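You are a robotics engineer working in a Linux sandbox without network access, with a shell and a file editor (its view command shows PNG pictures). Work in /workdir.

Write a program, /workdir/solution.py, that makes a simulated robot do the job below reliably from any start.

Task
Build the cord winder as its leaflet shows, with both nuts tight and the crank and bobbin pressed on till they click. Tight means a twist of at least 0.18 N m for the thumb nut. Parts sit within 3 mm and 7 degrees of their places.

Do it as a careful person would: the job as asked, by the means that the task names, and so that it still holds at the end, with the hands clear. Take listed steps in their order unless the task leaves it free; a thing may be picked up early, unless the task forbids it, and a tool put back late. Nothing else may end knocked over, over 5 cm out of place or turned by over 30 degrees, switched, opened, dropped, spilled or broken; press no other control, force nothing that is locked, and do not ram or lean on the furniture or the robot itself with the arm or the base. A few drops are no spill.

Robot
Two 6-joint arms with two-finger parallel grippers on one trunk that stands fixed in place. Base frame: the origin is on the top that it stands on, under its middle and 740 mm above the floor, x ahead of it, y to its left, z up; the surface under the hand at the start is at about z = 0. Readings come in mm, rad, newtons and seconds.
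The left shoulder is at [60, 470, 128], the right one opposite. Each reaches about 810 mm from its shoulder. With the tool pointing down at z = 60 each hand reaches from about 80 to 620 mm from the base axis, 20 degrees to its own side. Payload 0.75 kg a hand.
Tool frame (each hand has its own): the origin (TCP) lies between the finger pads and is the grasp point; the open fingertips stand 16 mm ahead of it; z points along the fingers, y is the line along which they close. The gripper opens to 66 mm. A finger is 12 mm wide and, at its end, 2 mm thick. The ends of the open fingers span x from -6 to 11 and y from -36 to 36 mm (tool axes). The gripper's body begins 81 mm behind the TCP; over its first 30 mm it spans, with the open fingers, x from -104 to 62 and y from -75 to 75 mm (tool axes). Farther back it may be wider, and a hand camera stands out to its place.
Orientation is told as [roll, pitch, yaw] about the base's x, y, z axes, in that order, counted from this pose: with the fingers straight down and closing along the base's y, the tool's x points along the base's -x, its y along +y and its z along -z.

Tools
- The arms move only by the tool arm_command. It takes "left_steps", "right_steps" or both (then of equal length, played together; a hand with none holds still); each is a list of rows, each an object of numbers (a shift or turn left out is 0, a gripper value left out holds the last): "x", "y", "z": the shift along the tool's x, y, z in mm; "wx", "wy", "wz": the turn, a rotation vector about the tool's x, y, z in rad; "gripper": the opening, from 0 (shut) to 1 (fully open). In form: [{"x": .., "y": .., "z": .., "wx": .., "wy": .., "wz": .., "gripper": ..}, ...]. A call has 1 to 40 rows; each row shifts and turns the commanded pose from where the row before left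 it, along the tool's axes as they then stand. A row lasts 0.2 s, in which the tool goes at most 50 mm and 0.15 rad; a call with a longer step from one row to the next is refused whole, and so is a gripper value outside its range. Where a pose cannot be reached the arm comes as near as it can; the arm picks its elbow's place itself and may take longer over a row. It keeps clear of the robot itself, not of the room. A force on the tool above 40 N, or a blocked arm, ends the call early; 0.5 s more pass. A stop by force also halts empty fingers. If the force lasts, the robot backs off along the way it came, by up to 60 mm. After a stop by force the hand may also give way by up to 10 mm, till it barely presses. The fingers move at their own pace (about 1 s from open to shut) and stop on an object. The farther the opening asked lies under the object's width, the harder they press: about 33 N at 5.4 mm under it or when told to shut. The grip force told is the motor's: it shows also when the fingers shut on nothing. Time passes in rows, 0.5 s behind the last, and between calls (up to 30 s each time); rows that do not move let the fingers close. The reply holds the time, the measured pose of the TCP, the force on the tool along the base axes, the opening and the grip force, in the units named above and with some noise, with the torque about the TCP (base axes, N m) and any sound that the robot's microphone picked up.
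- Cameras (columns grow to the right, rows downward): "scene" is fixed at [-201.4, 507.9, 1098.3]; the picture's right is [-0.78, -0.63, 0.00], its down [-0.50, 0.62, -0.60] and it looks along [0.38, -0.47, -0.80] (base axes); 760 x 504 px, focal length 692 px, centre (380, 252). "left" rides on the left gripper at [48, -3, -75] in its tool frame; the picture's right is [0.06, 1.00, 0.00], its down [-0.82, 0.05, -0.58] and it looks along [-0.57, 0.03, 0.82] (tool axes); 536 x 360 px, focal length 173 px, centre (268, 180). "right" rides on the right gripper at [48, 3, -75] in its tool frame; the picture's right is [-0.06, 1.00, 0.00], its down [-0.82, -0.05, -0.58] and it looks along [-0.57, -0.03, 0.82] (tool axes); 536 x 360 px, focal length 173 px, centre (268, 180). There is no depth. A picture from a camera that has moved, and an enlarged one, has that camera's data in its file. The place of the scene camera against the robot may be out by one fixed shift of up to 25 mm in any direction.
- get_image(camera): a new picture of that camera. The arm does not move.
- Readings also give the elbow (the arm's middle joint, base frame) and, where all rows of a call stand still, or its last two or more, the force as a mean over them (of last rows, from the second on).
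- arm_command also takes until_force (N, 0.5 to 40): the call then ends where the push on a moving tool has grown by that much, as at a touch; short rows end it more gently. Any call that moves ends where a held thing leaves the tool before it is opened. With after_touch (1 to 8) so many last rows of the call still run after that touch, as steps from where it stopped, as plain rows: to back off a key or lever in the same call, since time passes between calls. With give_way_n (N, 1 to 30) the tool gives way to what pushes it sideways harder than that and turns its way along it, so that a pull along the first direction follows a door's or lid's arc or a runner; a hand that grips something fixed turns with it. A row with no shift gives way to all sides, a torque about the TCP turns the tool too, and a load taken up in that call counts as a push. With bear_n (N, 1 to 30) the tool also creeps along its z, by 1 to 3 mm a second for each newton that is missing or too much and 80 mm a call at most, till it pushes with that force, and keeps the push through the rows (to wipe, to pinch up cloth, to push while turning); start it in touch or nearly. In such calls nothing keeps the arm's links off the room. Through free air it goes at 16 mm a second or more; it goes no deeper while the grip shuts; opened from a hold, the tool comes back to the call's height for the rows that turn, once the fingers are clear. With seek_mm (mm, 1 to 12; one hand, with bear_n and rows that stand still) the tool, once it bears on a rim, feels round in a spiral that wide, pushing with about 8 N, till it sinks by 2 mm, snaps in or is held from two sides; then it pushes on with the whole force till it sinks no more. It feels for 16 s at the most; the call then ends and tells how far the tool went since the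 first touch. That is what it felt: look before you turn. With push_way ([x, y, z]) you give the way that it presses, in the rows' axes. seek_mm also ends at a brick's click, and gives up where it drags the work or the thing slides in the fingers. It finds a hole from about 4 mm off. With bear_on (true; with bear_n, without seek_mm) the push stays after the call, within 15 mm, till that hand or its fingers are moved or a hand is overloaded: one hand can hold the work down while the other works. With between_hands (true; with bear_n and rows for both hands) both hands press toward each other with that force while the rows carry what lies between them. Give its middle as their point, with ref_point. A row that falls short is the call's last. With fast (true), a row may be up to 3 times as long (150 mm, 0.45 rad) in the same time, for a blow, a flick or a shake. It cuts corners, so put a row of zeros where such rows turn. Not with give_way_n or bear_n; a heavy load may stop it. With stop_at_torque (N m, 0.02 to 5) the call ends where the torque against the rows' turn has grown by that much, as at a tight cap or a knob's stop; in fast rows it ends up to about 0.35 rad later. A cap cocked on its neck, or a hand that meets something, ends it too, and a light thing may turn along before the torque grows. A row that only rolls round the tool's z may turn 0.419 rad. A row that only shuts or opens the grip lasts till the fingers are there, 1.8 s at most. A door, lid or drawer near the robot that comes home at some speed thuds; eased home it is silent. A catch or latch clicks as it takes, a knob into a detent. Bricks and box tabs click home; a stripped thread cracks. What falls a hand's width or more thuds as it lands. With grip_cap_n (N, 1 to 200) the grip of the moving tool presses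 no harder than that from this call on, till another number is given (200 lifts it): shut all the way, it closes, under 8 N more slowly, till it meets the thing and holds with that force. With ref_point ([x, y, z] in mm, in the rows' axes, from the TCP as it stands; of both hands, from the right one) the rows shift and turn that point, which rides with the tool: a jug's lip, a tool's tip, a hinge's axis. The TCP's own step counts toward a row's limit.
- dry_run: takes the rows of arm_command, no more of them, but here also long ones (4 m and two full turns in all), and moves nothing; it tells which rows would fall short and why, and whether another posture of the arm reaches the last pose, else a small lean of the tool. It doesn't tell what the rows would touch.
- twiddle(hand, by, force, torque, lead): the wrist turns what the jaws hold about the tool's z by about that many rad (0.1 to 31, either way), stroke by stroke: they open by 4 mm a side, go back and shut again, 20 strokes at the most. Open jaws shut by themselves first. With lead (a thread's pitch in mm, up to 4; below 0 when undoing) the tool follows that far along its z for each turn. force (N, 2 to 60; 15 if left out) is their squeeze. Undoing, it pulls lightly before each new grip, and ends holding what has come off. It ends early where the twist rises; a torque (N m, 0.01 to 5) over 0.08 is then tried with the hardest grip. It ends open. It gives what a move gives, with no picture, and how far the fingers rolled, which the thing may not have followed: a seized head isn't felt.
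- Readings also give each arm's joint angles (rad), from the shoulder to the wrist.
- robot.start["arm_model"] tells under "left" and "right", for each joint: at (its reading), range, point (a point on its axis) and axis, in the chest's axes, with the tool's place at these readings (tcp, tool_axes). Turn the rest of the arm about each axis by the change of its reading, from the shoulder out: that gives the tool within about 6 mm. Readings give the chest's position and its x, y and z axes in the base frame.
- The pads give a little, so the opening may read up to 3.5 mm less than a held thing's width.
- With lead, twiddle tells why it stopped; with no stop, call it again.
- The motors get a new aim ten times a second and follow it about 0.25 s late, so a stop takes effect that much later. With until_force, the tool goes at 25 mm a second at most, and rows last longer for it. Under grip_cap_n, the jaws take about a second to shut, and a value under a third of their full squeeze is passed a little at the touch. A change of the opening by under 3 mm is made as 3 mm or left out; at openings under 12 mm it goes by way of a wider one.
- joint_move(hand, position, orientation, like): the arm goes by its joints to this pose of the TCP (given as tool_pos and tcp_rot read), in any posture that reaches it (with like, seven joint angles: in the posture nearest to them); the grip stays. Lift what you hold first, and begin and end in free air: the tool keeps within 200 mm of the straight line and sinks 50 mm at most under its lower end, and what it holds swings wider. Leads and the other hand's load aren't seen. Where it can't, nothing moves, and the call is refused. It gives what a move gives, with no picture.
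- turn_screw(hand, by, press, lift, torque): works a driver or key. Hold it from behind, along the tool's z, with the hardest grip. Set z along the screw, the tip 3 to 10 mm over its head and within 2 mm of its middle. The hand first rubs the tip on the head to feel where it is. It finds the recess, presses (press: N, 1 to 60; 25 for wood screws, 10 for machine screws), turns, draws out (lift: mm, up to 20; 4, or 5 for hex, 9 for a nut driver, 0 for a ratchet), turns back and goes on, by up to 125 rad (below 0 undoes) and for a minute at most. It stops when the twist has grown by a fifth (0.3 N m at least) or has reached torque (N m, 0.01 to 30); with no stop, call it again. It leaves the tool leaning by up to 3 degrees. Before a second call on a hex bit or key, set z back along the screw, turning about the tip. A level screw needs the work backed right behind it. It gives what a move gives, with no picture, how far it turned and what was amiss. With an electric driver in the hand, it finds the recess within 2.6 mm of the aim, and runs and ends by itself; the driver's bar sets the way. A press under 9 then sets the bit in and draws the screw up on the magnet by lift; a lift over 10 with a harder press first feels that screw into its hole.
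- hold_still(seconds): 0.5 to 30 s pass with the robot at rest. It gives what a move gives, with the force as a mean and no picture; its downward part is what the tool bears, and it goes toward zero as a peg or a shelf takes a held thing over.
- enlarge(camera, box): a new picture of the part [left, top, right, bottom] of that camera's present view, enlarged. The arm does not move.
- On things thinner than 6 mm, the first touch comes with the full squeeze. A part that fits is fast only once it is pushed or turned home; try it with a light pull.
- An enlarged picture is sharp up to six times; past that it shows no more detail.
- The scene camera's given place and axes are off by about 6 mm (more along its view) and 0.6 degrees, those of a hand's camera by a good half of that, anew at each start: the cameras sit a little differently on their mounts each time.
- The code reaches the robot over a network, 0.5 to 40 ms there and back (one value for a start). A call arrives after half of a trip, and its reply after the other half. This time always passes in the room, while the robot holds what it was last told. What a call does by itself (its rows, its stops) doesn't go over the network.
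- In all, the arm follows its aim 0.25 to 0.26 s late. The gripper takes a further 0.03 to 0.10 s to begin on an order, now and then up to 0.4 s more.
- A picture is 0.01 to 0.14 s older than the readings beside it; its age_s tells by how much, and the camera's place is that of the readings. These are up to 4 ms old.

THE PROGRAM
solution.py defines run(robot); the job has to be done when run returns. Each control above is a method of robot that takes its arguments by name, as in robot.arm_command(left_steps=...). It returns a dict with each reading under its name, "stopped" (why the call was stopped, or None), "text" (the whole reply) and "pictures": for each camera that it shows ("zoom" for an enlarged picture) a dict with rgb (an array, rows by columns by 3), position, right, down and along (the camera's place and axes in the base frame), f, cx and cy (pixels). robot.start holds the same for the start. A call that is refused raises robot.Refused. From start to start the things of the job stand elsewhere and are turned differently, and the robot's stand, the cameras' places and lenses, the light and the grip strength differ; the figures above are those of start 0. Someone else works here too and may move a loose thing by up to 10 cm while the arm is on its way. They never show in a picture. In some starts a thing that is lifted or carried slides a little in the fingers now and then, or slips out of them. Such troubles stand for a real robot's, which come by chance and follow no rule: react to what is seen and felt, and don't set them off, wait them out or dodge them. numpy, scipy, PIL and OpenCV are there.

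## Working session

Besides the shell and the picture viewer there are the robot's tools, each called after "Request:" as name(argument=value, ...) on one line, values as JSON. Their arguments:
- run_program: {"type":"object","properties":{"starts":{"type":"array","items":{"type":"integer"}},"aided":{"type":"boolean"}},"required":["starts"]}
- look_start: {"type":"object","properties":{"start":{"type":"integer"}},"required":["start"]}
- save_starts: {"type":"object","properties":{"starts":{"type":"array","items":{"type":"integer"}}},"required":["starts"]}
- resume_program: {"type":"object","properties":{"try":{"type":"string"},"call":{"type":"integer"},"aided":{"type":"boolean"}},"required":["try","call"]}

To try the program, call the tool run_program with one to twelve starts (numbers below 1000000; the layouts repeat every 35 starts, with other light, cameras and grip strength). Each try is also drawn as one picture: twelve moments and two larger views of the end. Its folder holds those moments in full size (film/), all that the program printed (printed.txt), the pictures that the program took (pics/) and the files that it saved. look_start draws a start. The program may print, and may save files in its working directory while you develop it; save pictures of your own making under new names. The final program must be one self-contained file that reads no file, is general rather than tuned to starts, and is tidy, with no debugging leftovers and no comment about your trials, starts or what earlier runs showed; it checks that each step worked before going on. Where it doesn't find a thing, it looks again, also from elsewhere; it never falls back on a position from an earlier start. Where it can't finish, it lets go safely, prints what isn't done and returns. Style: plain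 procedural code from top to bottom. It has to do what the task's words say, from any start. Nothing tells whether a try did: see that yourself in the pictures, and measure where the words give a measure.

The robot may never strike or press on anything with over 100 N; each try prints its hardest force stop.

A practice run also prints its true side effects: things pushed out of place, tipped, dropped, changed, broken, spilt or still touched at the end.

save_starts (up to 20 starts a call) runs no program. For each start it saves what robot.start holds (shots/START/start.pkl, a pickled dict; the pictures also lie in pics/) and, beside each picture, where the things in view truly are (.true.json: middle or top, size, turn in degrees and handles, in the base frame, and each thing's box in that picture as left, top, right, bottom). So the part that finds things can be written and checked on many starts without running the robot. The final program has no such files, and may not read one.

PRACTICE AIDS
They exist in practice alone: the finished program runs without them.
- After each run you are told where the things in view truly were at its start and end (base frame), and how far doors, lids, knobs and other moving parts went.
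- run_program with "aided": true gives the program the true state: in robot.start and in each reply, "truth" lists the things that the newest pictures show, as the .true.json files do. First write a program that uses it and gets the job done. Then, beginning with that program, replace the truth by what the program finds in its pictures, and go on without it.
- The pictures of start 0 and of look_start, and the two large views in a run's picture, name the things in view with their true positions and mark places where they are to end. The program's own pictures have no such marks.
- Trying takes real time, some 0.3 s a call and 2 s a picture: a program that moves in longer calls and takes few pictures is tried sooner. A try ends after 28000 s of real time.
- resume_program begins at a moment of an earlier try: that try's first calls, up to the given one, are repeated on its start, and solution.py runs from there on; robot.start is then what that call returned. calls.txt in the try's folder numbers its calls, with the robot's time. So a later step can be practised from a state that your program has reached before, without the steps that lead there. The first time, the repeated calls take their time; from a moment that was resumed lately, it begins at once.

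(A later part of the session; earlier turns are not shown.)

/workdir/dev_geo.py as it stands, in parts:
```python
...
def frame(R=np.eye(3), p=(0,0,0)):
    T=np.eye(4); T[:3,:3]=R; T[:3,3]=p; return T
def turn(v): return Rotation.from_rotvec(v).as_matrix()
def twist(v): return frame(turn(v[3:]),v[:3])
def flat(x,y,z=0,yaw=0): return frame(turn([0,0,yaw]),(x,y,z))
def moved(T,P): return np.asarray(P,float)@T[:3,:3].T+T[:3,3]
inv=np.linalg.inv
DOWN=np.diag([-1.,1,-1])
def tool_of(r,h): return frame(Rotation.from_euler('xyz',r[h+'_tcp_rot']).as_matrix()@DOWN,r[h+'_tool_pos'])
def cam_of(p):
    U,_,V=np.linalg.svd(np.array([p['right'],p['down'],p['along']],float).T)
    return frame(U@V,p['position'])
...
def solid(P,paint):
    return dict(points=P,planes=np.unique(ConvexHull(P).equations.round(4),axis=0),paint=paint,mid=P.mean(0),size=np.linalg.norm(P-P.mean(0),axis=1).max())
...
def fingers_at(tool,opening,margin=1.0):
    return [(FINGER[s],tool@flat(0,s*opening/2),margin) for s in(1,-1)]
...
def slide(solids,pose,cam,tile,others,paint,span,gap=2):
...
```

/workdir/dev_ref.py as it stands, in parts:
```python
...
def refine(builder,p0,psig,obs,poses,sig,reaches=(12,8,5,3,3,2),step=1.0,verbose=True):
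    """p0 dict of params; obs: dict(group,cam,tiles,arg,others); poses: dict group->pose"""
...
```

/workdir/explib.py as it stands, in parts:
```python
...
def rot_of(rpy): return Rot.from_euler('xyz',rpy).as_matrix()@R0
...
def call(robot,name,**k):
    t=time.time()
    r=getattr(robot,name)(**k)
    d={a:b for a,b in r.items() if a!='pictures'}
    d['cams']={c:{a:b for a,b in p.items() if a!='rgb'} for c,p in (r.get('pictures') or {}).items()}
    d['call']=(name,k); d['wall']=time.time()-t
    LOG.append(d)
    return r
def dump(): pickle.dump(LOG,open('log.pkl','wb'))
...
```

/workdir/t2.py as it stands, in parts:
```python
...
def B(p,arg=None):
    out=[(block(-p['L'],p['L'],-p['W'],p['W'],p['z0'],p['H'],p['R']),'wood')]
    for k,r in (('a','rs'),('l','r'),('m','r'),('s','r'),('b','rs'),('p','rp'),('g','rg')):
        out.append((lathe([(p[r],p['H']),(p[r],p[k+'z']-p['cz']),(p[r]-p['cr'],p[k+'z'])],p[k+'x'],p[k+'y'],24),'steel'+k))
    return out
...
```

View /workdir/pics/a.png

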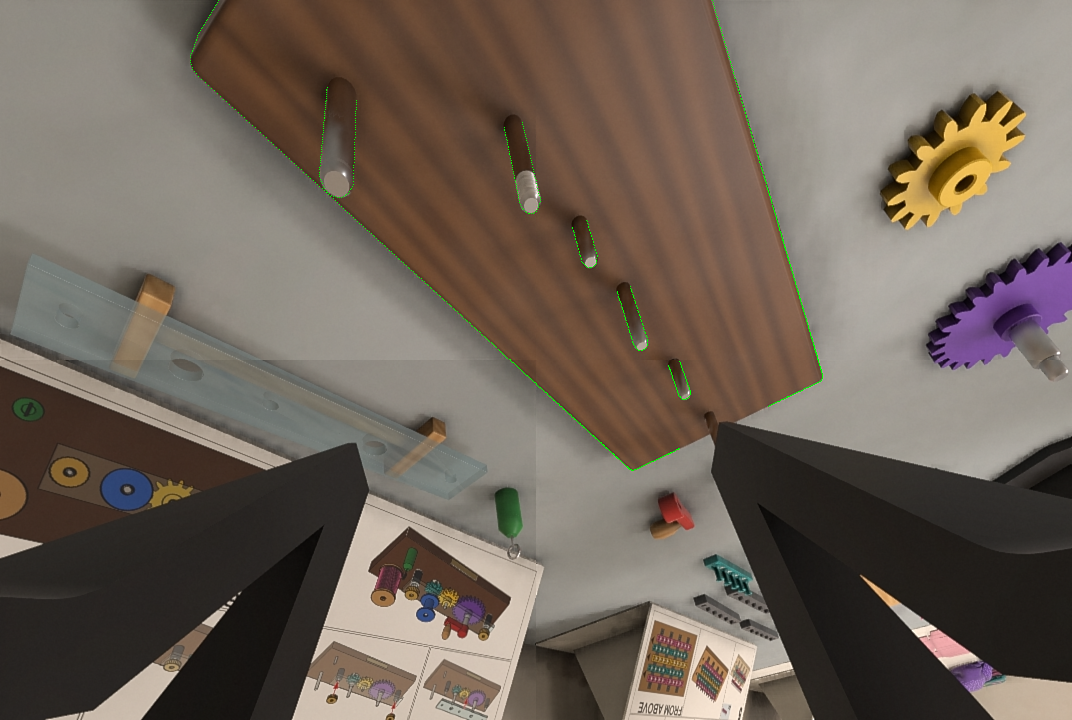

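```bash
cd /workdir; cat > t3.py <<'EOF'
from t2 import *
p=pickle.load(open('boardp.pkl','rb')); poses=pickle.load(open('boardposes.pkl','rb'))
for k in 'almsbpg': p[k+'z']+=66-64.71
p['H']+=1.29; p['z0']=1.29
p.update(ax=-118,bx=72,px=110,gx=110,py=34,gy=-38,ay=0,by=0,ly=0,my=0,sy=0,pz=66)
fix={k:0 for k in 'ax bx px gx py gy ay by ly my sy pz'.split()}
obs=[];P={}
DD={run:pickle.load(open('runs/%s/cal.pkl'%run,'rb')) for run in ('006_start4','006_start9')}
for (run,i),T in poses.items():
    d=DD[run][i]
    if d['tag']=='rand':
        obs.append(dict(group=(run,i),cam=cam_of(d['views'][0]),tiles=d['views'][1:],others=fingers_at(tool_of(d['reading'],d['hand']),66,5))); P[run,i]=T@flat(0,0,-1.29)
sol=[solid(*b) for b in B(p)]
for i in (0,1,2,3,5,6,7):
    v=pickle.load(open('runs/005_start4/base%d.pkl'%i,'rb')); v['rgb']=np.array(Image.open('runs/005_start4/base%d.png'%i))
    cam=cam_of(v); M=frame(np.array([[-0.0596,0.9982,-0.0002],[-0.8166,-0.0489,-0.5751],[-0.5741,-0.0341,0.8181]]).T,(48,3,-75)); F=fingers_at(cam@inv(M),66,5)
    sm=dict(rgb=cv2.resize(v['rgb'],None,fx=1/6,fy=1/6,interpolation=cv2.INTER_AREA),f=v['f']/6,cx=v['cx']/6,cy=v['cy']/6)
    T,sc=slide(sol,flat(283,-52,0,np.radians(-93)),cam,sm,F,'wood',25,3)
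    T,inf=fit(sol[:1],T,cam,[sm],F,[20,20,20,.1,.1,.1],(12,8,5,3),2)
    T,inf=fit(sol,T,cam,[v],F,[20,20,20,.1,.1,.1],(24,16,10,6,4),1)
    print(i,inf['wt'].mean().round(2),end=' ')
    if inf['wt'].mean()>0.6: obs.append(dict(group=i,cam=cam,tiles=[v],others=F)); P[i]=T
p,ps=refine(B,p,fix,obs,P,[20,20,20,.1,.1,.1],(5,3,3,2))
pickle.dump(p,open('boardp2.pkl','wb'))
sol=[solid(*b) for b in B(p)]
out={}
for run,D in DD.items():
    last=None
    for i,d in enumerate(D):
        cam=cam_of(d['views'][0]); F=fingers_at(tool_of(d['reading'],d['hand']),66,5)
        best=None
        for T0 in ([poses[run,i]@flat(0,0,-1.29)] if (run,i) in poses else [])+([last] if last is not None else []):
            T,inf=fit(sol,T0,cam,d['views'][1:],F,[20,20,20,.1,.1,.1],(10,6,4,2),1)
            if best is None or inf['wt'].mean()>best[1]: best=(T,inf['wt'].mean())
        last=best[0]
        if best[1]>0.72: out[run,i]=dict(T=best[0],cam=cam,hand=d['hand'],tag=d['tag'],reading=d['reading'],after=d['after'])
        for v in d['views']: v.pop('soft',None)
print(len(out)); pickle.dump(out,open('calposes.pkl','wb'))
EOF
time python3 t3.py; python3 -c "
import pickle,numpy as np
np.set_printoptions(precision=2,suppress=True,linewidth=200)
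for s in (0,4,9):
  m=pickle.load(open('shots/%d/start.pkl'%s,'rb'))['arm_model']
  for h in ('left','right'):
    P=np.array(m[h]['point']+[m[h]['tcp']]); print(s,h,np.linalg.norm(np.diff(P,axis=0),axis=1),m[h]['at'])
print(m['left']); print(m['right'])
"
```

```text
0 0.78 1 0.71 2 0.48 3 0.84 5 0.83 6 0.83 7 0.71 rms 0.35 px, support 0.81 L=139.79(0.03) W=61.86(0.02) H=19.95(0.12) z0=2.26(0.13) R=2.71(0.09) r=2.92(0.01) rs=2.95(0.01) rp=4.04(0.02) rg=3.00(0.02) cz=2.68(0.15) cr=0.74(0.05) az=62.98(0.14) lx=-62.98(0.04) lz=42.85(0.13) mx=-5.38(0.03) mz=54.97(0.13) sx=31.23(0.03) sz=42.97(0.13) bz=63.18(0.13) gz=39.87(0.13)
103
0 left [ 48.     0.   305.83 200.03 100.   104.72  95.02] [1.11177, 0.65816, 0.0, 0.6243, 0.00122, 1.87745, 1.10532]
0 right [ 48.     0.   305.85 200.01 100.   104.71  95.01] [0.15202, -0.30596, 0.0, 1.84551, -0.00175, 1.61321, 0.1508]
4 left [ 48.     0.   305.86 199.97 100.03 104.81  94.91] [0.00262, -0.0665, 0.0, 1.73049, -0.00209, 1.49034, 0.0007]
4 right [ 48.     0.   305.91 199.92 100.01 104.71  95.01] [0.56165, -0.09041, 0.0, 1.27723, -0.00105, 1.96734, 0.56025]
9 left [ 48.     0.   305.86 200.   100.04 104.81  95.01] [0.00262, -0.0665, 0.0, 1.73189, -0.00157, 1.49051, -0.00087]
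9 right [ 48.     0.   305.92 200.08  99.98 104.71  95.01] [0.28746, -0.25918, 0.0, 1.56731, -0.00122, 1.84673, 0.28641]
{'at': [0.00262, -0.0665, 0.0, 1.73189, -0.00157, 1.49051, -0.00087], 'range': [[-3.05433, 3.05433], [-1.81514, 1.22173], [0.0, 0.0], [0.03491, 3.10669], [-3.05433, 3.05433], [-1.8326, 2.19911], [-3.05433, 3.05433]], 'point': [[60.0, 470.0, -48.0], [60.0, 470.0, 0.0], [60.0, 470.0, 0.0], [99.5, 469.9, 303.3], [298.6, 469.4, 284.4], [398.2, 469.1, 275.0], [396.6, 469.3, 170.2]], 'axis': [[0.0, 0.0, -1.0], [0.0027, 1.0, 0.0], [0.0, 0.0, 0.0], [0.0027, 1.0, 0.0], [-0.9955, 0.0027, 0.0946], [0.0028, 1.0, 0.0016], [0.0145, -0.0016, 0.9999]], 'slides': [False, False, False, False, False, False, False], 'tcp': [395.3, 469.4, 75.2], 'tool_axes': [[-0.9999, 0.003, 0.0137], [0.003, 1.0, 0.0016], [-0.0137, 0.0016, -0.9999]]}
{'at': [0.28746, -0.25918, 0.0, 1.56731, -0.00122, 1.84673, 0.28641], 'range': [[-3.05433, 3.05433], [-1.81514, 1.22173], [0.0, 0.0], [0.03491, 3.10669], [-3.05433, 3.05433], [-1.8326, 2.19911], [-3.05433, 3.05433]], 'point': [[60.0, -470.0, -48.0], [60.0, -470.0, 0.0], [60.0, -470.0, 0.0], [41.4, -475.5, 305.3], [226.7, -420.7, 357.2], [319.3, -393.4, 383.2], [318.0, -393.9, 278.5]], 'axis': [[0.0, 0.0, 1.0], [-0.2835, 0.959, 0.0], [0.0, 0.0, 0.0], [-0.2835, 0.959, 0.0], [0.9261, 0.2737, 0.2598], [-0.2831, 0.9591, -0.0013], [-0.0122, -0.0049, -0.9999]], 'slides': [False, False, False, False, False, False, False], 'tcp': [316.9, -394.3, 183.5], 'tool_axes': [[-0.9999, 0.0001, 0.0114], [0.0001, 1.0, -0.0049], [-0.0114, -0.0049, -0.9999]]}
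real	0m12.028s
user	0m11.284s
sys	0m1.040s
```

```bash
cd /workdir
cat >> dev_geo.py <<'EOF'
REAL=[0,1,3,4,5,6]
def chain(m):
    c=np.array([0,0,128.])
    ax=np.array(m['axis'])[REAL]; ax/=np.linalg.norm(ax,axis=1)[:,None]
    U,_,V=np.linalg.svd(np.array(m['tool_axes']).T)
    return dict(at=np.array(m['at'])[REAL],point=np.array(m['point'])[REAL]+c,axis=ax,tool=frame(U@V,m['tcp']+c),range=np.array(m['range'])[REAL])
def forward(ch,q):
    T=np.eye(4); P=[];A=[]
    for p,a,R in zip(ch['point'],ch['axis'],turn(ch['axis']*(q-ch['at'])[:,None])):
        P.append(moved(T,p)); A.append(T[:3,:3]@a); T=T@frame(R,p-R@p)
    return T@ch['tool'],np.array(P),np.array(A)
def gap(A,B): return np.r_[B[:3,3]-A[:3,3],Rotation.from_matrix(B[:3,:3]@A[:3,:3].T).as_rotvec()]
def inverse(ch,T,q):
    q=np.array(q,float)
    for _ in range(8):
        F,P,A=forward(ch,q); q=q+np.linalg.solve(np.c_[np.cross(A,F[:3,3]-P),A].T,gap(F,T))
    return q
EOF
cat > t4.py <<'EOF'
from dev_geo import *
np.set_printoptions(precision=2,suppress=True,linewidth=200)
C=pickle.load(open('calposes.pkl','rb'))
for run,s,bp in (('006_start4',4,(283,-52,0,np.radians(-93))),('006_start9',9,(288,-139,0,np.radians(-85)))):
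  am=pickle.load(open('shots/%d/start.pkl'%s,'rb'))['arm_model']
  for h in ('right','left'):
    ch=chain(am[h]); L=[c for (r,i),c in C.items() if r==run and c['hand']==h]
    Ms=[inv(tool_of(c['reading'],h))@c['cam'] for c in L]
    M=frame(Rotation.from_matrix([m[:3,:3] for m in Ms]).mean().as_matrix(),np.median([m[:3,3] for m in Ms],0))
    print(run,h,len(L),'mount',M[:3,3],np.std([m[:3,3] for m in Ms],0))
    for c in L:
        q0=np.array(c['reading'][h+'_joint angles'])[REAL]
        c['q']=inverse(ch,c['cam']@inv(M),q0); c['Z']=inv(c['cam'])@c['T']
        F,P,A=forward(ch,c['q'])
        pts=[(P[1]+P[2])/2,(P[2]+P[4])/2,P[5]*0.9+F[:3,3]*0.1]; w=[0.8,0.9,1.0]
        c['g']=np.array([sum(wk*np.cross(pk-P[j],[0,0,-9.81e-3])@A[j] for pk,wk,j0 in zip(pts,w,(1,3,5)) if j<=j0) for j in range(6)])
    Lr=[c for c in L if c['tag']=='rand']
    def errs(x,L):
        out=[]
        for c in L:
            tool=twist(np.r_[0,0,0,x[18:20],0])@forward(ch,c['q']+x[:6]+x[12:18]*c['g'])[0]
            true=flat(bp[0]+x[20],bp[1]+x[21],0,bp[3]+x[22])@inv(c['Z'])@inv(twist(x[6:12])@M)
            out.append(gap(tool,true))
        return np.array(out)
    for name,pr in (('none',np.r_[[1e-9]*6,[1e-9]*6,[1e-9]*8]),('offsets',np.r_[[.1]*6,[3]*3,[.006]*3,[1e-9]*8]),('+sag',np.r_[[.1]*6,[3]*3,[.006]*3,[.05]*6,1e-9,1e-9]),('+tilt',np.r_[[.1]*6,[3]*3,[.006]*3,[.05]*6,.02,.02])):
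        pr=np.r_[pr,0.3,0.3,0.005]
        sl=least_squares(lambda y: np.r_[(errs(y*pr,Lr)/[.5,.5,.5,.003,.003,.003]).ravel(),y],np.zeros(23)); x=sl.x*pr; e=errs(x,Lr)
        print('  %-8s rms mm'%name,np.sqrt((e[:,:3]**2).mean(0)),'deg',np.degrees(np.sqrt((e[:,3:]**2).mean(0))),'off',np.degrees(x[:6]),'mount',x[6:9],np.degrees(x[9:12]),'sag',np.degrees(x[12:18]),np.degrees(x[18:20]))
        if name=='+sag': xs=x
    pickle.dump((L,errs(xs,L)),open('res_%s_%s.pkl'%(s,h),'wb'))
    if h=='right':
        for c,e in zip(L,errs(xs,L)):
            F,P,A=forward(ch,c['q']); dq=np.linalg.solve(np.c_[np.cross(A,F[:3,3]-P),A].T,e)
            if s==9: print('    ',c['tag'],e[:3],np.degrees(e[3:]),'dq',np.degrees(dq),'q',np.degrees(c['q']))
EOF
python3 t4.py
```

```text
006_start4 right 40 mount [ 48.46   2.32 -75.01] [0.27 0.39 0.19]
  none     rms mm [1.6  1.58 4.28] deg [1.4  2.28 0.56] off [ 0.  0. -0.  0.  0. -0.] mount [ 0.  0. -0.] [ 0. -0.  0.] sag [ 0.  0.  0. -0. -0.  0.] [0. 0.]
  offsets  rms mm [0.42 0.38 0.58] deg [0.2  0.14 0.07] off [ 1.38 -0.03  0.61 -1.38 -2.86  1.15] mount [-1.24 -0.74  1.81] [ 0.05 -0.02  0.  ] sag [-0. -0. -0. -0. -0.  0.] [ 0. -0.]
  +sag     rms mm [0.38 0.36 0.52] deg [0.2  0.14 0.07] off [ 1.4  -0.31  1.38 -1.41 -2.92  1.2 ] mount [-1.3  -0.74  1.73] [ 0.02 -0.03  0.  ] sag [-0.    0.02 -0.13  0.22 -0.2   0.  ] [-0. -0.]
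  +tilt    rms mm [0.24 0.33 0.38] deg [0.13 0.12 0.06] off [ 1.12  0.17  0.81 -1.12 -2.86  1.12] mount [-1.37 -0.71  1.84] [-0.11  0.06  0.  ] sag [-0.    0.01 -0.04  0.15 -0.18  0.  ] [ 0.13 -0.55]
006_start4 left 12 mount [ 47.64  -2.83 -74.35] [0.17 0.24 0.18]
  none     rms mm [1.63 2.08 5.39] deg [0.49 1.1  0.21] off [ 0.  0.  0. -0. -0.  0.] mount [-0.  0. -0.] [-0. -0.  0.] sag [ 0.  0.  0.  0. -0. -0.] [-0.  0.]
  offsets  rms mm [1.28 0.51 0.7 ] deg [0.14 0.31 0.14] off [ 0.6   0.21  0.32 -1.19 -0.87  0.21] mount [-2.84 -0.49  2.01] [-0.02  0.34 -0.  ] sag [-0.  0. -0.  0. -0. -0.] [-0. -0.]
  +sag     rms mm [1.27 0.47 0.69] deg [0.14 0.31 0.13] off [ 0.6  -0.12 -0.46 -1.19 -0.82  0.22] mount [-2.91 -0.47  2.44] [-0.03  0.34 -0.  ] sag [-0.    0.04  0.17 -0.08  0.13 -0.  ] [ 0. -0.]
  +tilt    rms mm [1.07 0.49 0.24] deg [0.1  0.3  0.05] off [ 0.15  0.46 -0.21 -0.56 -0.92  0.22] mount [-2.95 -0.25  2.22] [ 0.07  0.4  -0.  ] sag [ 0.    0.03  0.11 -0.04  0.21 -0.  ] [-0.06 -0.9 ]
006_start9 right 39 mount [ 47.88   3.67 -75.  ] [0.48 0.36 0.2 ]
  none     rms mm [2.83 1.6  3.73] deg [1.78 1.46 0.36] off [ 0.  0. -0. -0. -0. -0.] mount [ 0.  0. -0.] [-0.  0.  0.] sag [-0. -0. -0. -0.  0. -0.] [-0. -0.]
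  offsets  rms mm [0.61 0.47 0.46] deg [0.15 0.12 0.06] off [-0.71 -0.33  0.5   2.39 -0.66 -1.4 ] mount [ 1.6  -3.12 -3.89] [ 0.21 -0.02 -0.01] sag [ 0. -0.  0.  0. -0. -0.] [0. 0.]
  +sag     rms mm [0.52 0.41 0.32] deg [0.19 0.14 0.05] off [-0.68 -0.6   1.79  2.36 -0.67 -1.34] mount [ 1.58 -3.18 -3.96] [ 0.18 -0.06 -0.01] sag [ 0.    0.02 -0.27  0.36 -0.14  0.  ] [ 0. -0.]
  +tilt    rms mm [0.45 0.27 0.39] deg [0.11 0.14 0.05] off [-0.8   0.    1.1   2.45 -0.4  -1.45] mount [ 1.35 -3.21 -4.31] [ 0.12  0.07 -0.01] sag [ 0.    0.01 -0.19  0.3  -0.18  0.  ] [ 0.36 -0.45]
     rand [-0.33 -1.25  0.01] [ 0.42 -0.15 -0.01] dq [-0.11 -0.78  1.31  0.07 -0.92 -0.31] q [ 51.71  34.81  49.81  12.62 106.36  74.08]
     rand [ 0.51 -0.24 -0.1 ] [0.12 0.07 0.09] dq [-0.25  0.07 -0.01  0.33  0.03 -0.47] q [ 37.87 -18.83 124.67  17.95  52.04 -23.48]
     rand [-0.16 -0.51 -0.58] [ 0.13 -0.09 -0.04] dq [ 0.02 -0.2   0.42 -0.04 -0.34  0.13] q [ 70.84  19.72  74.24 -11.76  92.29  60.39]
     rand [ 0.34 -0.22  0.23] [0.07 0.2  0.03] dq [-0.22  0.1  -0.11  0.21  0.18 -0.22] q [ 39.42 -18.18 109.7   12.16  79.78 -53.79]
     rand [-1.21  0.1   0.45] [-0.27 -0.13 -0.  ] dq [ 0.32  0.03 -0.12 -0.29  0.34  0.28] q [ 64.46  -4.39  97.61 -12.55  74.67  11.55]
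     rand [-0.83 -0.18 -0.28] [ 0.08 -0.26  0.  ] dq [ 0.14 -0.3   0.43 -0.12 -0.36  0.13] q [ 48.04   7.14  80.02   0.42 101.57 -20.36]
     rand [-0.3  -0.42 -0.12] [ 0.03 -0.12  0.  ] dq [ 0.02 -0.16  0.22 -0.07 -0.16  0.01] q [ 44.4   -0.49  93.04   4.76  86.35 -64.19]
     rand [-0.33  0.55  0.35] [-0.34  0.14 -0.11] dq [ 0.04  0.41 -0.66  0.02  0.64  0.04] q [ 71.93  19.51  65.72  -9.98 101.82  -8.7 ]
     rand [-0.54  0.12 -0.26] [ 0.04 -0.23  0.01] dq [ 0.14 -0.14  0.23 -0.12 -0.24  0.17] q [ 55.78  13.79  82.85  -3.07 100.02 -56.2 ]
     rand [ 0.06 -0.28 -0.18] [ 0.23 -0.22 -0.02] dq [-0.04 -0.23  0.29  0.01 -0.38 -0.07] q [ 44.32   4.92  97.29   5.99  87.93 -29.64]
     rand [-0.44  0.35  0.12] [-0.29  0.04 -0.11] dq [ 0.07  0.26 -0.38 -0.02  0.44  0.07] q [ 74.11  18.21  76.16 -15.54  95.82 -26.94]
     rand [ 0.66 -0.49  0.01] [0.15 0.13 0.07] dq [-0.35  0.1  -0.05  0.36  0.13 -0.48] q [ 32.08 -21.89 120.68  19.91  61.79 -35.63]
     rand [-0.11 -0.27 -0.03] [ 0.08  0.02 -0.02] dq [-0.05 -0.07  0.12  0.09 -0.07 -0.08] q [ 45.81   9.32  94.82  16.57  65.77 -33.51]
     rand [ 0.92 -0.17  0.5 ] [ 0.18 -0.07 -0.  ] dq [-0.18  0.03 -0.1   0.16 -0.   -0.24] q [ 26.54  -6.67 113.34  21.09  68.   -86.48]
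     rand [ 0.28  0.18 -0.08] [ 0.13  0.11 -0.04] dq [-0.1   0.02 -0.01  0.16 -0.06 -0.08] q [56.85  9.05 87.45  6.06 86.1  32.12]
     rand [-0.31 -0.21 -0.14] [ 0.02 -0.12 -0.01] dq [ 0.04 -0.13  0.2  -0.06 -0.18  0.02] q [ 44.66  10.14  91.23  11.88  73.8  -60.78]
     rand [0.54 0.12 0.08] [-0.05 -0.13  0.  ] dq [-0.01  0.06 -0.05 -0.14  0.01  0.01] q [ 73.19  -1.29 102.38 -26.14  79.3   74.88]
     rand [0.36 0.03 0.32] [-0.14  0.1  -0.04] dq [-0.03  0.15 -0.23 -0.03  0.26  0.02] q [ 47.79  -9.82 110.37   0.41  70.29  24.9 ]
     rand [-0.25  0.28 -0.85] [-0.1  -0.03  0.02] dq [ 0.1   0.08  0.05 -0.1  -0.08  0.09] q [ 54.06   5.91  94.13   5.52  70.42 -34.45]
     rand [-0.2   0.45  0.1 ] [-0.17 -0.08 -0.06] dq [ 0.13  0.16 -0.18 -0.12  0.2   0.16] q [ 73.85  -6.15 105.53 -14.86  81.25  69.07]
     step [ 0.26 -0.17 -0.35] [ 0.11 -0.05 -0.04] dq [-0.06 -0.06  0.15  0.03 -0.21 -0.03] q [54.91 11.05 93.27  0.02 76.88 37.88]
     step [ 0.4  -0.   -0.15] [ 0.1  -0.13 -0.02] dq [-0.02 -0.05  0.1  -0.05 -0.21  0.  ] q [54.46 11.59 92.52  0.03 76.86 37.21]
     step [ 0.07  0.09 -0.45] [ 0.1  -0.15 -0.02] dq [ 0.03 -0.07  0.18 -0.06 -0.29  0.06] q [53.71 12.1  91.69  0.01 77.1  36.45]
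     step [ 0.17 -0.01 -0.34] [ 0.12 -0.15 -0.02] dq [ 0.   -0.08  0.18 -0.05 -0.28  0.04] q [54.14 12.11 91.72  0.   77.08 36.8 ]
     step [ 0.39  0.05 -0.39] [ 0.13 -0.1  -0.04] dq [-0.04 -0.04  0.12 -0.01 -0.25  0.  ] q [54.87 12.05 92.58  0.   76.93 37.52]
     step [ 0.06  0.14 -0.22] [ 0.11 -0.1  -0.02] dq [ 0.01 -0.06  0.12 -0.02 -0.21  0.04] q [55.31 12.07 92.28  0.01 76.93 37.97]
     step [-0.09  0.04 -0.18] [ 0.11 -0.1  -0.03] dq [ 0.02 -0.09  0.17 -0.02 -0.22  0.06] q [55.66 12.87 90.84  0.01 77.24 38.35]
     step [-0.19  0.02 -0.15] [ 0.12 -0.09 -0.02] dq [ 0.02 -0.11  0.18 -0.   -0.22  0.04] q [55.6  12.87 91.1  -0.   77.24 38.28]
     step [ 0.5   0.01 -0.25] [ 0.12 -0.09 -0.03] dq [-0.06 -0.03  0.09 -0.   -0.21 -0.03] q [55.14 12.29 92.55 -0.01 76.89 37.88]
     step [ 0.34 -0.02 -0.14] [ 0.11 -0.04 -0.03] dq [-0.06 -0.04  0.08  0.03 -0.16 -0.03] q [55.1  11.68 91.84 -0.01 78.6  37.84]
     step [ 0.18 -0.14 -0.08] [ 0.1  -0.11 -0.02] dq [-0.01 -0.1   0.14 -0.04 -0.19  0.01] q [55.1  11.34 89.99 -0.   80.81 37.84]
     step [ 0.41 -0.15 -0.21] [ 0.1  -0.1  -0.03] dq [-0.05 -0.06  0.13 -0.03 -0.2  -0.01] q [55.12 11.26 90.98 -0.01 79.04 37.85]
     step [ 0.36 -0.21 -0.34] [ 0.11 -0.09 -0.03] dq [-0.05 -0.07  0.16 -0.01 -0.24 -0.02] q [55.1  11.24 92.63 -0.01 76.97 37.83]
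     step [ 0.35 -0.22 -0.34] [ 0.11 -0.09 -0.05] dq [-0.05 -0.07  0.17 -0.01 -0.23  0.01] q [55.73 12.26 91.58 -2.1  79.07 39.03]
     step [ 0.24 -0.09 -0.22] [ 0.13 -0.06 -0.02] dq [-0.05 -0.07  0.14  0.03 -0.21 -0.03] q [55.13 12.15 92.64 -0.05 76.84 37.93]
     step [ 0.37  0.03 -0.17] [ 0.15 -0.03 -0.03] dq [-0.07 -0.04  0.09  0.06 -0.19 -0.06] q [54.34 12.35 91.45  1.52 79.23 36.79]
     step [ 0.32  0.13 -0.25] [ 0.13 -0.09 -0.02] dq [-0.02 -0.04  0.1  -0.   -0.22 -0.01] q [54.71 12.24 92.51  0.25 76.95 37.5 ]
     step [ 0.3   0.01 -0.13] [ 0.11 -0.14 -0.01] dq [-0.01 -0.07  0.13 -0.05 -0.23  0.02] q [54.76 12.21 92.54  0.25 76.95 40.27]
     step [ 0.34  0.01 -0.06] [ 0.07 -0.14 -0.11] dq [-0.   -0.05  0.08 -0.07 -0.17  0.12] q [54.77 12.17 92.58  0.26 76.94 37.96]
006_start9 left 12 mount [ 48.13  -2.95 -74.39] [0.16 0.15 0.16]
  none     rms mm [1.41 2.08 1.12] deg [0.26 0.99 0.25] off [ 0.  0.  0. -0. -0. -0.] mount [-0.  0.  0.] [-0. -0. -0.] sag [ 0. -0. -0.  0. -0.  0.] [ 0. -0.]
  offsets  rms mm [0.37 0.22 0.53] deg [0.1  0.15 0.06] off [ 0.41  0.46 -0.3  -0.92  0.05  0.2 ] mount [ 1.01 -2.83 -3.8 ] [ 0.24 -0.43 -0.  ] sag [-0. -0. -0. -0.  0.  0.] [ 0. -0.]
  +sag     rms mm [0.39 0.21 0.54] deg [0.09 0.14 0.06] off [ 0.41  0.65  0.02 -0.92  0.    0.19] mount [ 1.06 -2.79 -4.11] [ 0.22 -0.41 -0.  ] sag [-0.   -0.02 -0.07 -0.17  0.07 -0.  ] [-0. -0.]
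  +tilt    rms mm [0.32 0.15 0.24] deg [0.04 0.13 0.05] off [ 0.23  0.85 -0.83 -0.65  0.08  0.29] mount [ 1.1  -2.93 -4.09] [ 0.27 -0.31 -0.  ] sag [ 0.   -0.    0.09 -0.25 -0.25 -0.  ] [-0.1  -0.48]
```

```bash
cd /workdir
cat > t5.py <<'EOF'
from dev_geo import *
np.set_printoptions(precision=2,suppress=True,linewidth=200)
L=pickle.load(open('runs/003_start0/log.pkl','rb'))
ch=chain(pickle.load(open('shots/0/start.pkl','rb'))['arm_model']['right'])
T=frame(DOWN,(280,-100,160)); last=None
for d in L[2:]:
    if d['call'][0]=='arm_command':
        for r in d['call'][1]['right_steps']: T=T@twist([r['x'],r['y'],r['z'],r['wx'],r['wy'],r['wz']])
    elif d['call'][0]!='hold_still': continue
    q0=np.array(d['right_joint angles'])[REAL]; q=inverse(ch,tool_of(d,'right'),q0); qc=inverse(ch,T,q0)
    F,P,A=forward(ch,q); J=np.c_[np.cross(A,F[:3,3]-P)/1000,A]
    tau=J@np.r_[d['right_contact_force'],d['right_moment']]
    if last is not None: print('err',1000*(qc-q),'moved',1000*(q-last),'tau',tau)
    last=q
EOF
python3 t5.py
```

```text
err [ -1.82  -3.26 -18.39   1.45  -2.01   4.07] moved [-0.84  2.08 -1.99  1.71  0.95 -1.12] tau [-0.04  0.5   3.13 -0.04  2.27 -0.01]
err [ -4.42  -5.5  -14.06   2.12  -1.36   1.34] moved [ 0.62  3.99 -6.87 -0.67  0.14  0.75] tau [ 0.06  1.    3.22 -0.03  1.87 -0.02]
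err [ -5.83  -5.41 -16.57   3.13  -0.65  -2.22] moved [-0.58  1.66 -0.04 -1.01  0.09  1.57] tau [ 0.01  0.68  3.17 -0.02  2.11  0.02]
err [ -4.38  -3.65 -17.76   2.12   0.49  -2.62] moved [-3.43  0.   -1.38  1.01 -0.34 -1.58] tau [0.16 0.64 2.62 0.07 1.66 0.03]
err [ -6.24  -3.95 -19.7    3.16   1.02  -4.63] moved [-0.12  2.07 -0.64 -1.05  0.28  0.03] tau [-0.03  0.98  3.41 -0.02  2.14 -0.  ]
err [ -5.24  -2.88 -21.6    3.23   1.86  -3.64] moved [-2.97  0.7  -0.69 -0.07 -0.02 -2.96] tau [-0.08  0.82  2.66 -0.06  1.62  0.  ]
err [ -2.75  -4.49 -17.87   2.19   1.45  -1.  ] moved [-0.52 -0.16 -1.14  1.04 -0.41 -0.67] tau [0.36 0.92 3.26 0.14 1.85 0.02]
err [ -0.7   -6.67 -14.36   2.2    0.11   1.05] moved [-0.08  0.41 -0.94 -0.    0.53 -0.08] tau [-0.    0.26  2.35 -0.02  1.5  -0.02]
err [  1.16  -8.66 -11.12   2.19  -1.14   2.91] moved [ 0.12  0.23 -0.68  0.    0.45  0.12] tau [-0.06  0.96  2.88 -0.01  1.49  0.01]
err [ 1.33 -9.54 -9.49  3.36 -0.    2.88] moved [ 1.82 -0.88  0.92 -1.17 -1.93  2.02] tau [-0.43  0.58  2.17 -0.23  1.15 -0.02]
err [  3.2  -11.52  -6.27   3.36  -1.24   4.75] moved [ 0.12  0.23 -0.68  0.    0.45  0.12] tau [-0.2   0.05  0.09 -0.15 -0.04 -0.04]
err [  2.11 -12.97  -4.51   3.3   -1.56   3.66] moved [ 3.09 -0.29  0.77  0.06 -0.47  3.08] tau [ 0.18 -0.5  -1.31  0.03 -0.59 -0.03]
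err [  1.84 -10.29  -8.06   3.23  -0.7    1.42] moved [ 1.45  0.24 -0.69  0.07  0.46  3.43] tau [-0.07 -0.32 -0.1  -0.05  0.15 -0.02]
err [  2.19  -7.42 -12.22   3.22   0.6    1.77] moved [ 0.83  0.06 -0.09  0.02  0.03  0.83] tau [-0.35  0.45  1.64 -0.22  0.98 -0.04]
err [  2.94  -4.9  -15.9    3.21   1.74   2.51] moved [ 0.43  0.41 -0.6   0.01  0.19  0.43] tau [ 0.18 -0.12  1.27  0.09  1.   -0.  ]
err [  1.53  -3.61 -17.44   3.2    1.99   3.11] moved [ 2.58  1.65 -2.75  0.01  1.1   0.58] tau [ 0.02  0.74  3.11 -0.01  1.79 -0.04]
err [  0.42  -2.9  -17.76   2.13   3.32   2.16] moved [ 2.28  2.24 -3.98  1.07  0.03  2.12] tau [-0.14  0.56  2.86 -0.1   1.63 -0.03]
err [  1.52  -1.46 -19.86   2.09   3.98   1.27] moved [ 0.05  1.52 -2.22  0.04  0.71  2.05] tau [-0.6   1.09  3.26 -0.29  1.7   0.  ]
err [ -0.04  -6.21 -13.93   3.14   1.08   1.56] moved [ 0.4   1.8  -1.6  -1.05  1.53 -1.45] tau [-0.26  0.62  2.44 -0.11  1.45 -0.01]
err [ -0.74  -7.93 -11.07   2.13   1.66   1.  ] moved [-0.47 -1.23  1.44  1.02 -1.94 -0.61] tau [-0.02  0.11  1.11 -0.08  0.71  0.  ]
err [ -2.03 -11.17  -6.35   2.12   0.17  -0.29] moved [ 0.12  0.29 -0.43  0.    0.14  0.12] tau [ 0.09 -0.22  0.82  0.02  0.64 -0.01]
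err [ -3.55 -14.98  -0.8    3.14  -3.28  -1.96] moved [ 0.35  0.88 -1.27 -1.02  2.11  0.49] tau [ 0.12 -0.35 -0.77  0.06 -0.38 -0.  ]
err [ -5.27 -16.96   0.03   3.6   -3.    -5.75] moved [ 0.54 -0.94  3.42 -0.46 -1.61  2.61] tau [-0.32 -1.04 -2.64 -0.16 -1.33  0.02]
err [ -4.91 -20.35  -1.54   3.12  -3.    -3.28] moved [-1.55  0.46  5.81  0.48 -1.32 -3.66] tau [-0.1  -0.73 -2.42 -0.09 -1.24 -0.02]
err [ -4.91 -19.85   1.1    3.12  -6.14  -3.28] moved [0. 0. 0. 0. 0. 0.] tau [ 0.26 -0.71 -2.32  0.09 -1.16 -0.  ]
err [ -4.43 -18.4    1.06   1.93  -3.6   -3.65] moved [-0.48 -0.94  2.67  1.2  -5.68  0.37] tau [ 0.28 -0.87 -2.55  0.11 -1.27 -0.03]
err [ -4.31 -17.87   1.98   1.93  -5.04  -3.54] moved [-0.12 -0.    1.69 -0.   -1.69 -0.11] tau [-0.01 -0.59 -2.14 -0.   -1.08  0.02]
err [ -3.8  -18.16   1.38   1.94  -4.16  -3.04] moved [-0.51  0.82  3.2  -0.01 -4.02 -0.51] tau [ 0.43 -0.97 -2.49  0.19 -1.17 -0.  ]
err [ -3.68 -17.38   3.29   1.95  -6.84  -2.92] moved [-0.12 -0.23  0.68 -0.   -0.45 -0.12] tau [ 0.11 -0.77 -2.29  0.05 -1.09  0.02]
err [ -4.1  -15.31  -0.75   3.19  -3.    -2.58] moved [ 0.41 -1.52  6.62 -1.24 -6.97 -0.35] tau [ 0.19 -1.04 -2.48  0.1  -1.1   0.04]
err [ -3.66 -15.58  -4.42   3.2    0.94  -2.15] moved [-0.43 -0.29  1.1  -0.01 -0.81 -0.43] tau [ 0.44  0.36  0.14  0.19 -0.14  0.03]
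err [ -3.66 -16.12  -7.01   3.2    4.07  -2.14] moved [ 0. -0.  0.  0. -0.  0.] tau [-0.37 -0.27 -1.19 -0.13 -0.88  0.04]
err [ -3.35 -16.41  -9.3    2.85   5.29  -1.75] moved [-0.31 -0.24 -0.31  0.35  1.92 -0.39] tau [-0.29  0.43  0.32 -0.14 -0.17 -0.01]
err [ -3.87 -16.82 -11.77   3.87   6.45  -2.43] moved [ 0.52 -0.11 -0.15 -1.02  1.98  0.68] tau [ 0.47  0.4  -0.19  0.25 -0.56  0.03]
err [ -3.75 -16.98 -14.57   3.87   9.41  -2.31] moved [-0.12 -0.35  0.18 -0.    0.17 -0.12] tau [ 0.18  0.36 -0.2   0.13 -0.54  0.02]
err [ -2.8  -19.22 -15.43   2.47   7.03  -1.05] moved [-0.95  1.74 -1.78  1.39  5.53 -1.25] tau [-0.08  1.03  1.13 -0.05  0.08  0.02]
err [ -0.61  -3.43 -17.56   2.82   3.75  -2.95] moved [-41.17  20.42 -50.96  -0.36  20.19 -37.07] tau [-0.31  0.82  3.09 -0.12  1.75  0.01]
err [ -2.05 -29.95   3.34   3.44  -6.32   2.62] moved [40.42 -9.69 32.19 -0.61 -6.84 33.4 ] tau [-0.26 -0.32 -3.46 -0.12 -2.29  0.01]
err [ -1.33  -3.29 -19.34   1.33   6.13   2.55] moved [ 22.11  33.09 -65.55   2.12  16.02  22.92] tau [ 0.14  1.13  3.43  0.04  1.88 -0.02]
err [ -4.32 -32.25   4.38   3.2   -5.07  -4.61] moved [-19.85 -30.78  64.51  -1.87 -17.26 -15.69] tau [-0.1   0.16 -2.87 -0.03 -2.07  0.04]
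err [ -4.34 -28.13 -17.01   2.42   3.62  -4.25] moved [  0.02 -11.96 -34.41   0.77  54.93  -0.32] tau [-0.01  1.86  1.06 -0.03 -0.38  0.02]
err [ -3.74 -19.15   2.81   2.08  -6.82  -3.95] moved [ -0.6   -1.14  35.97   0.35 -53.18  -0.34] tau [ 0.32 -0.76 -2.44  0.13 -1.25 -0.03]
err [ -4.83 -17.33   4.58   3.68  -7.17  -3.37] moved [  1.09   0.79  11.31  -1.61 -15.34  -0.59] tau [ 0.59 -0.74 -2.13  0.22 -1.03 -0.01]
err [ -4.34 -13.06   1.71   2.67  -6.85  -2.76] moved [ -0.49  -1.41  15.61   1.02 -15.92  -0.62] tau [ 0.06 -0.83 -1.91  0.03 -0.78 -0.  ]
err [ -3.91 -10.49   0.02   2.87  -4.12  -3.43] moved [ -0.43   0.55  14.1   -0.19 -18.25   0.66] tau [ 0.37 -1.25 -2.07  0.14 -0.69 -0.03]
err [-3.81 -7.51  0.08  1.85 -5.44 -2.16] moved [ -0.1    0.38  12.03   1.02 -14.13  -1.28] tau [ 0.07 -1.3  -1.88  0.06 -0.51  0.01]
err [-4.01 -5.24 -1.89  3.1  -3.86 -2.69] moved [  0.21   1.33  13.74  -1.24 -16.95   0.51] tau [-0.04 -1.14 -1.17 -0.05 -0.08 -0.  ]
err [-3.99 -1.75 -2.93  2.94 -4.08 -2.68] moved [ -0.03   0.36  12.49   0.16 -15.07  -0.03] tau [ 0.18 -1.5  -1.5   0.08 -0.15 -0.  ]
err [-3.66 -2.13 -4.45  3.09 -4.42 -4.38] moved [-0.33  0.38  1.52 -0.14  0.34  1.7 ] tau [ 0.06 -1.03 -0.75  0.03  0.16  0.01]
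```

```bash
cd /workdir
cat > exp.py <<'EOF'
def run(robot):
    h='right'
    ch=chain(robot.start['arm_model'][h])
    call(robot,'joint_move',hand='left',position=[300,400,240],orientation=[0,0,0])
    out=[]
    for P in ([280,-100,140],[330,-380,130],[250,40,150]):
        r=call(robot,'joint_move',hand=h,position=P,orientation=[0,0,0.5])
        T=frame(rot_of([0,0,0.5]),P); q=inverse(ch,T,np.array(r[h+'_joint angles'])[REAL])
        def go(dq,tag):
            nonlocal T,q
            q=q+dq; N=forward(ch,q)[0]; E=inv(T)@N; T=N
            v=np.r_[E[:3,3],Rotation.from_matrix(E[:3,:3]).as_rotvec()]
            r=call(robot,'arm_command',right_steps=[dict(zip(('x','y','z','wx','wy','wz'),map(float,v))),{},{},{}])
            out.append((tag,q.copy(),{k:v for k,v in r.items() if k!='pictures'}))
        go(np.zeros(6),'start')
        for j,st in enumerate((0.002,0.005,0.005,0.003,0.003,0.003)):
            for s,n in ((1,6),(-1,11),(1,11),(-1,6)):
                for i in range(n): go(np.eye(6)[j]*s*st,j)
            if P[1]!=-100 and j==2: break
        go(np.array([0.02,0.04,-0.04,0.02,0.02,0.02]),'big')
        for i in range(6):
            r=call(robot,'hold_still',seconds=0.5*2**i)
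            out.append(('wait',q.copy(),{k:v for k,v in r.items() if k!='pictures'}))
    pickle.dump(out,open('j.pkl','wb'))
EOF
cat dev_geo.py explib.py exp.py > solution.py
```

```text
(no output)
```

Request:
run_program(starts=[3,7])

```text
start 3: the program ran to its end; ended at 663 s after 436 calls; force stops 0; side effects: none; picture: runs/007_start3/film.png
truly, at the start (base frame, mm): winder base middle [332.0, -133.0, 33.0], turned -86.0 degrees; white bush middle [184.0, -142.0, 4.0], turned -87.0 degrees; white bush middle [184.0, -384.0, 4.0], turned 97.0 degrees; white bush middle [140.0, -98.0, 4.0], turned -83.0 degrees; large gear middle [140.0, 166.0, 27.0], turned -26.0 degrees; medium gear middle [273.0, 207.0, 9.0], turned -27.0 degrees; small gear middle [162.0, -31.0, 28.0], turned -75.0 degrees; black pillar middle [225.0, -319.0, 13.0], turned 12.0 degrees; black pillar middle [299.0, -344.0, 13.0], turned 164.0 degrees; gear cover middle [460.0, -109.0, 15.0], turned -86.0 degrees; cord spool middle [359.0, -321.0, 25.0], turned -91.0 degrees; cord guide middle [218.0, -66.0, 28.0], turned 147.0 degrees; thumb nut middle [519.0, -361.0, 7.0], turned -52.0 degrees; thumb nut middle [449.0, -420.0, 7.0], turned -97.0 degrees; crank middle [341.0, 130.0, 10.0], turned 148.0 degrees; empty bobbin middle [253.0, -405.0, 15.0], turned -15.0 degrees
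truly, at the end (base frame, mm): winder base middle [332.0, -133.0, 33.0], turned -86.0 degrees; white bush middle [184.0, -142.0, 4.0], turned -87.0 degrees; white bush middle [184.0, -384.0, 4.0], turned 97.0 degrees; white bush middle [140.0, -98.0, 4.0], turned -83.0 degrees; large gear middle [140.0, 166.0, 27.0], turned -26.0 degrees; medium gear middle [273.0, 207.0, 9.0], turned -27.0 degrees; small gear middle [162.0, -31.0, 28.0], turned -75.0 degrees; black pillar middle [225.0, -319.0, 13.0], turned 12.0 degrees; black pillar middle [299.0, -344.0, 13.0], turned 164.0 degrees; gear cover middle [460.0, -109.0, 15.0], turned -86.0 degrees; cord spool middle [359.0, -321.0, 25.0], turned -91.0 degrees; cord guide middle [218.0, -66.0, 28.0], turned 147.0 degrees; thumb nut middle [519.0, -361.0, 7.0], turned -52.0 degrees; thumb nut middle [449.0, -420.0, 7.0], turned -97.0 degrees; crank middle [341.0, 130.0, 10.0], turned 148.0 degrees; empty bobbin middle [253.0, -405.0, 15.0], turned -15.0 degrees

start 7: the program ran to its end; ended at 650 s after 436 calls; force stops 0; side effects: none; picture: runs/007_start7/film.png
truly, at the start (base frame, mm): winder base middle [267.0, -66.0, 33.0], turned -96.0 degrees; white bush middle [117.0, -179.0, 4.0], turned -39.0 degrees; white bush middle [402.0, -285.0, 4.0], turned -39.0 degrees; white bush middle [324.0, -267.0, 4.0], turned 168.0 degrees; large gear middle [134.0, 187.0, 27.0], turned -52.0 degrees; medium gear middle [412.0, 56.0, 9.0], turned 28.0 degrees; small gear middle [352.0, 177.0, 28.0], turned 123.0 degrees; black pillar middle [152.0, -95.0, 13.0], turned -83.0 degrees; black pillar middle [316.0, -379.0, 13.0], turned 120.0 degrees; gear cover middle [405.0, -113.0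, 15.0], turned -86.0 degrees; cord spool middle [113.0, -304.0, 25.0], turned 17.0 degrees; cord guide middle [409.0, 167.0, 28.0], turned 88.0 degrees; thumb nut middle [178.0, -256.0, 7.0], turned 173.0 degrees; thumb nut middle [224.0, -448.0, 7.0], turned 9.0 degrees; crank middle [290.0, 263.0, 10.0], turned 44.0 degrees; empty bobbin middle [368.0, -348.0, 15.0], turned 92.0 degrees
truly, at the end (base frame, mm): winder base middle [267.0, -66.0, 33.0], turned -96.0 degrees; white bush middle [117.0, -179.0, 4.0], turned -39.0 degrees; white bush middle [402.0, -285.0, 4.0], turned -39.0 degrees; white bush middle [324.0, -267.0, 4.0], turned 168.0 degrees; large gear middle [134.0, 187.0, 27.0], turned -52.0 degrees; medium gear middle [412.0, 56.0, 9.0], turned 28.0 degrees; small gear middle [352.0, 177.0, 28.0], turned 123.0 degrees; black pillar middle [152.0, -95.0, 13.0], turned -83.0 degrees; black pillar middle [316.0, -379.0, 13.0], turned 120.0 degrees; gear cover middle [405.0, -113.0, 15.0], turned -86.0 degrees; cord spool middle [113.0, -304.0, 25.0], turned 17.0 degrees; cord guide middle [409.0, 167.0, 28.0], turned 88.0 degrees; thumb nut middle [178.0, -256.0, 7.0], turned 173.0 degrees; thumb nut middle [224.0, -448.0, 7.0], turned 9.0 degrees; crank middle [290.0, 263.0, 10.0], turned 44.0 degrees; pink peg bar middle [286.0, 374.0, 13.0], turned -92.0 degrees
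```

```bash
cd /workdir; python3 -c "import matplotlib; print(matplotlib.__version__)"; ls runs
```

```text
001_start0
003_start0
004_start0
005_start4
006_start4
006_start9
007_start3
007_start7Traceback (most recent call last):
  File "<string>", line 1, in <module>
    import matplotlib; print(matplotlib.__version__)
    ^^^^^^^^^^^^^^^^^
ModuleNotFoundError: No module named 'matplotlib'
```

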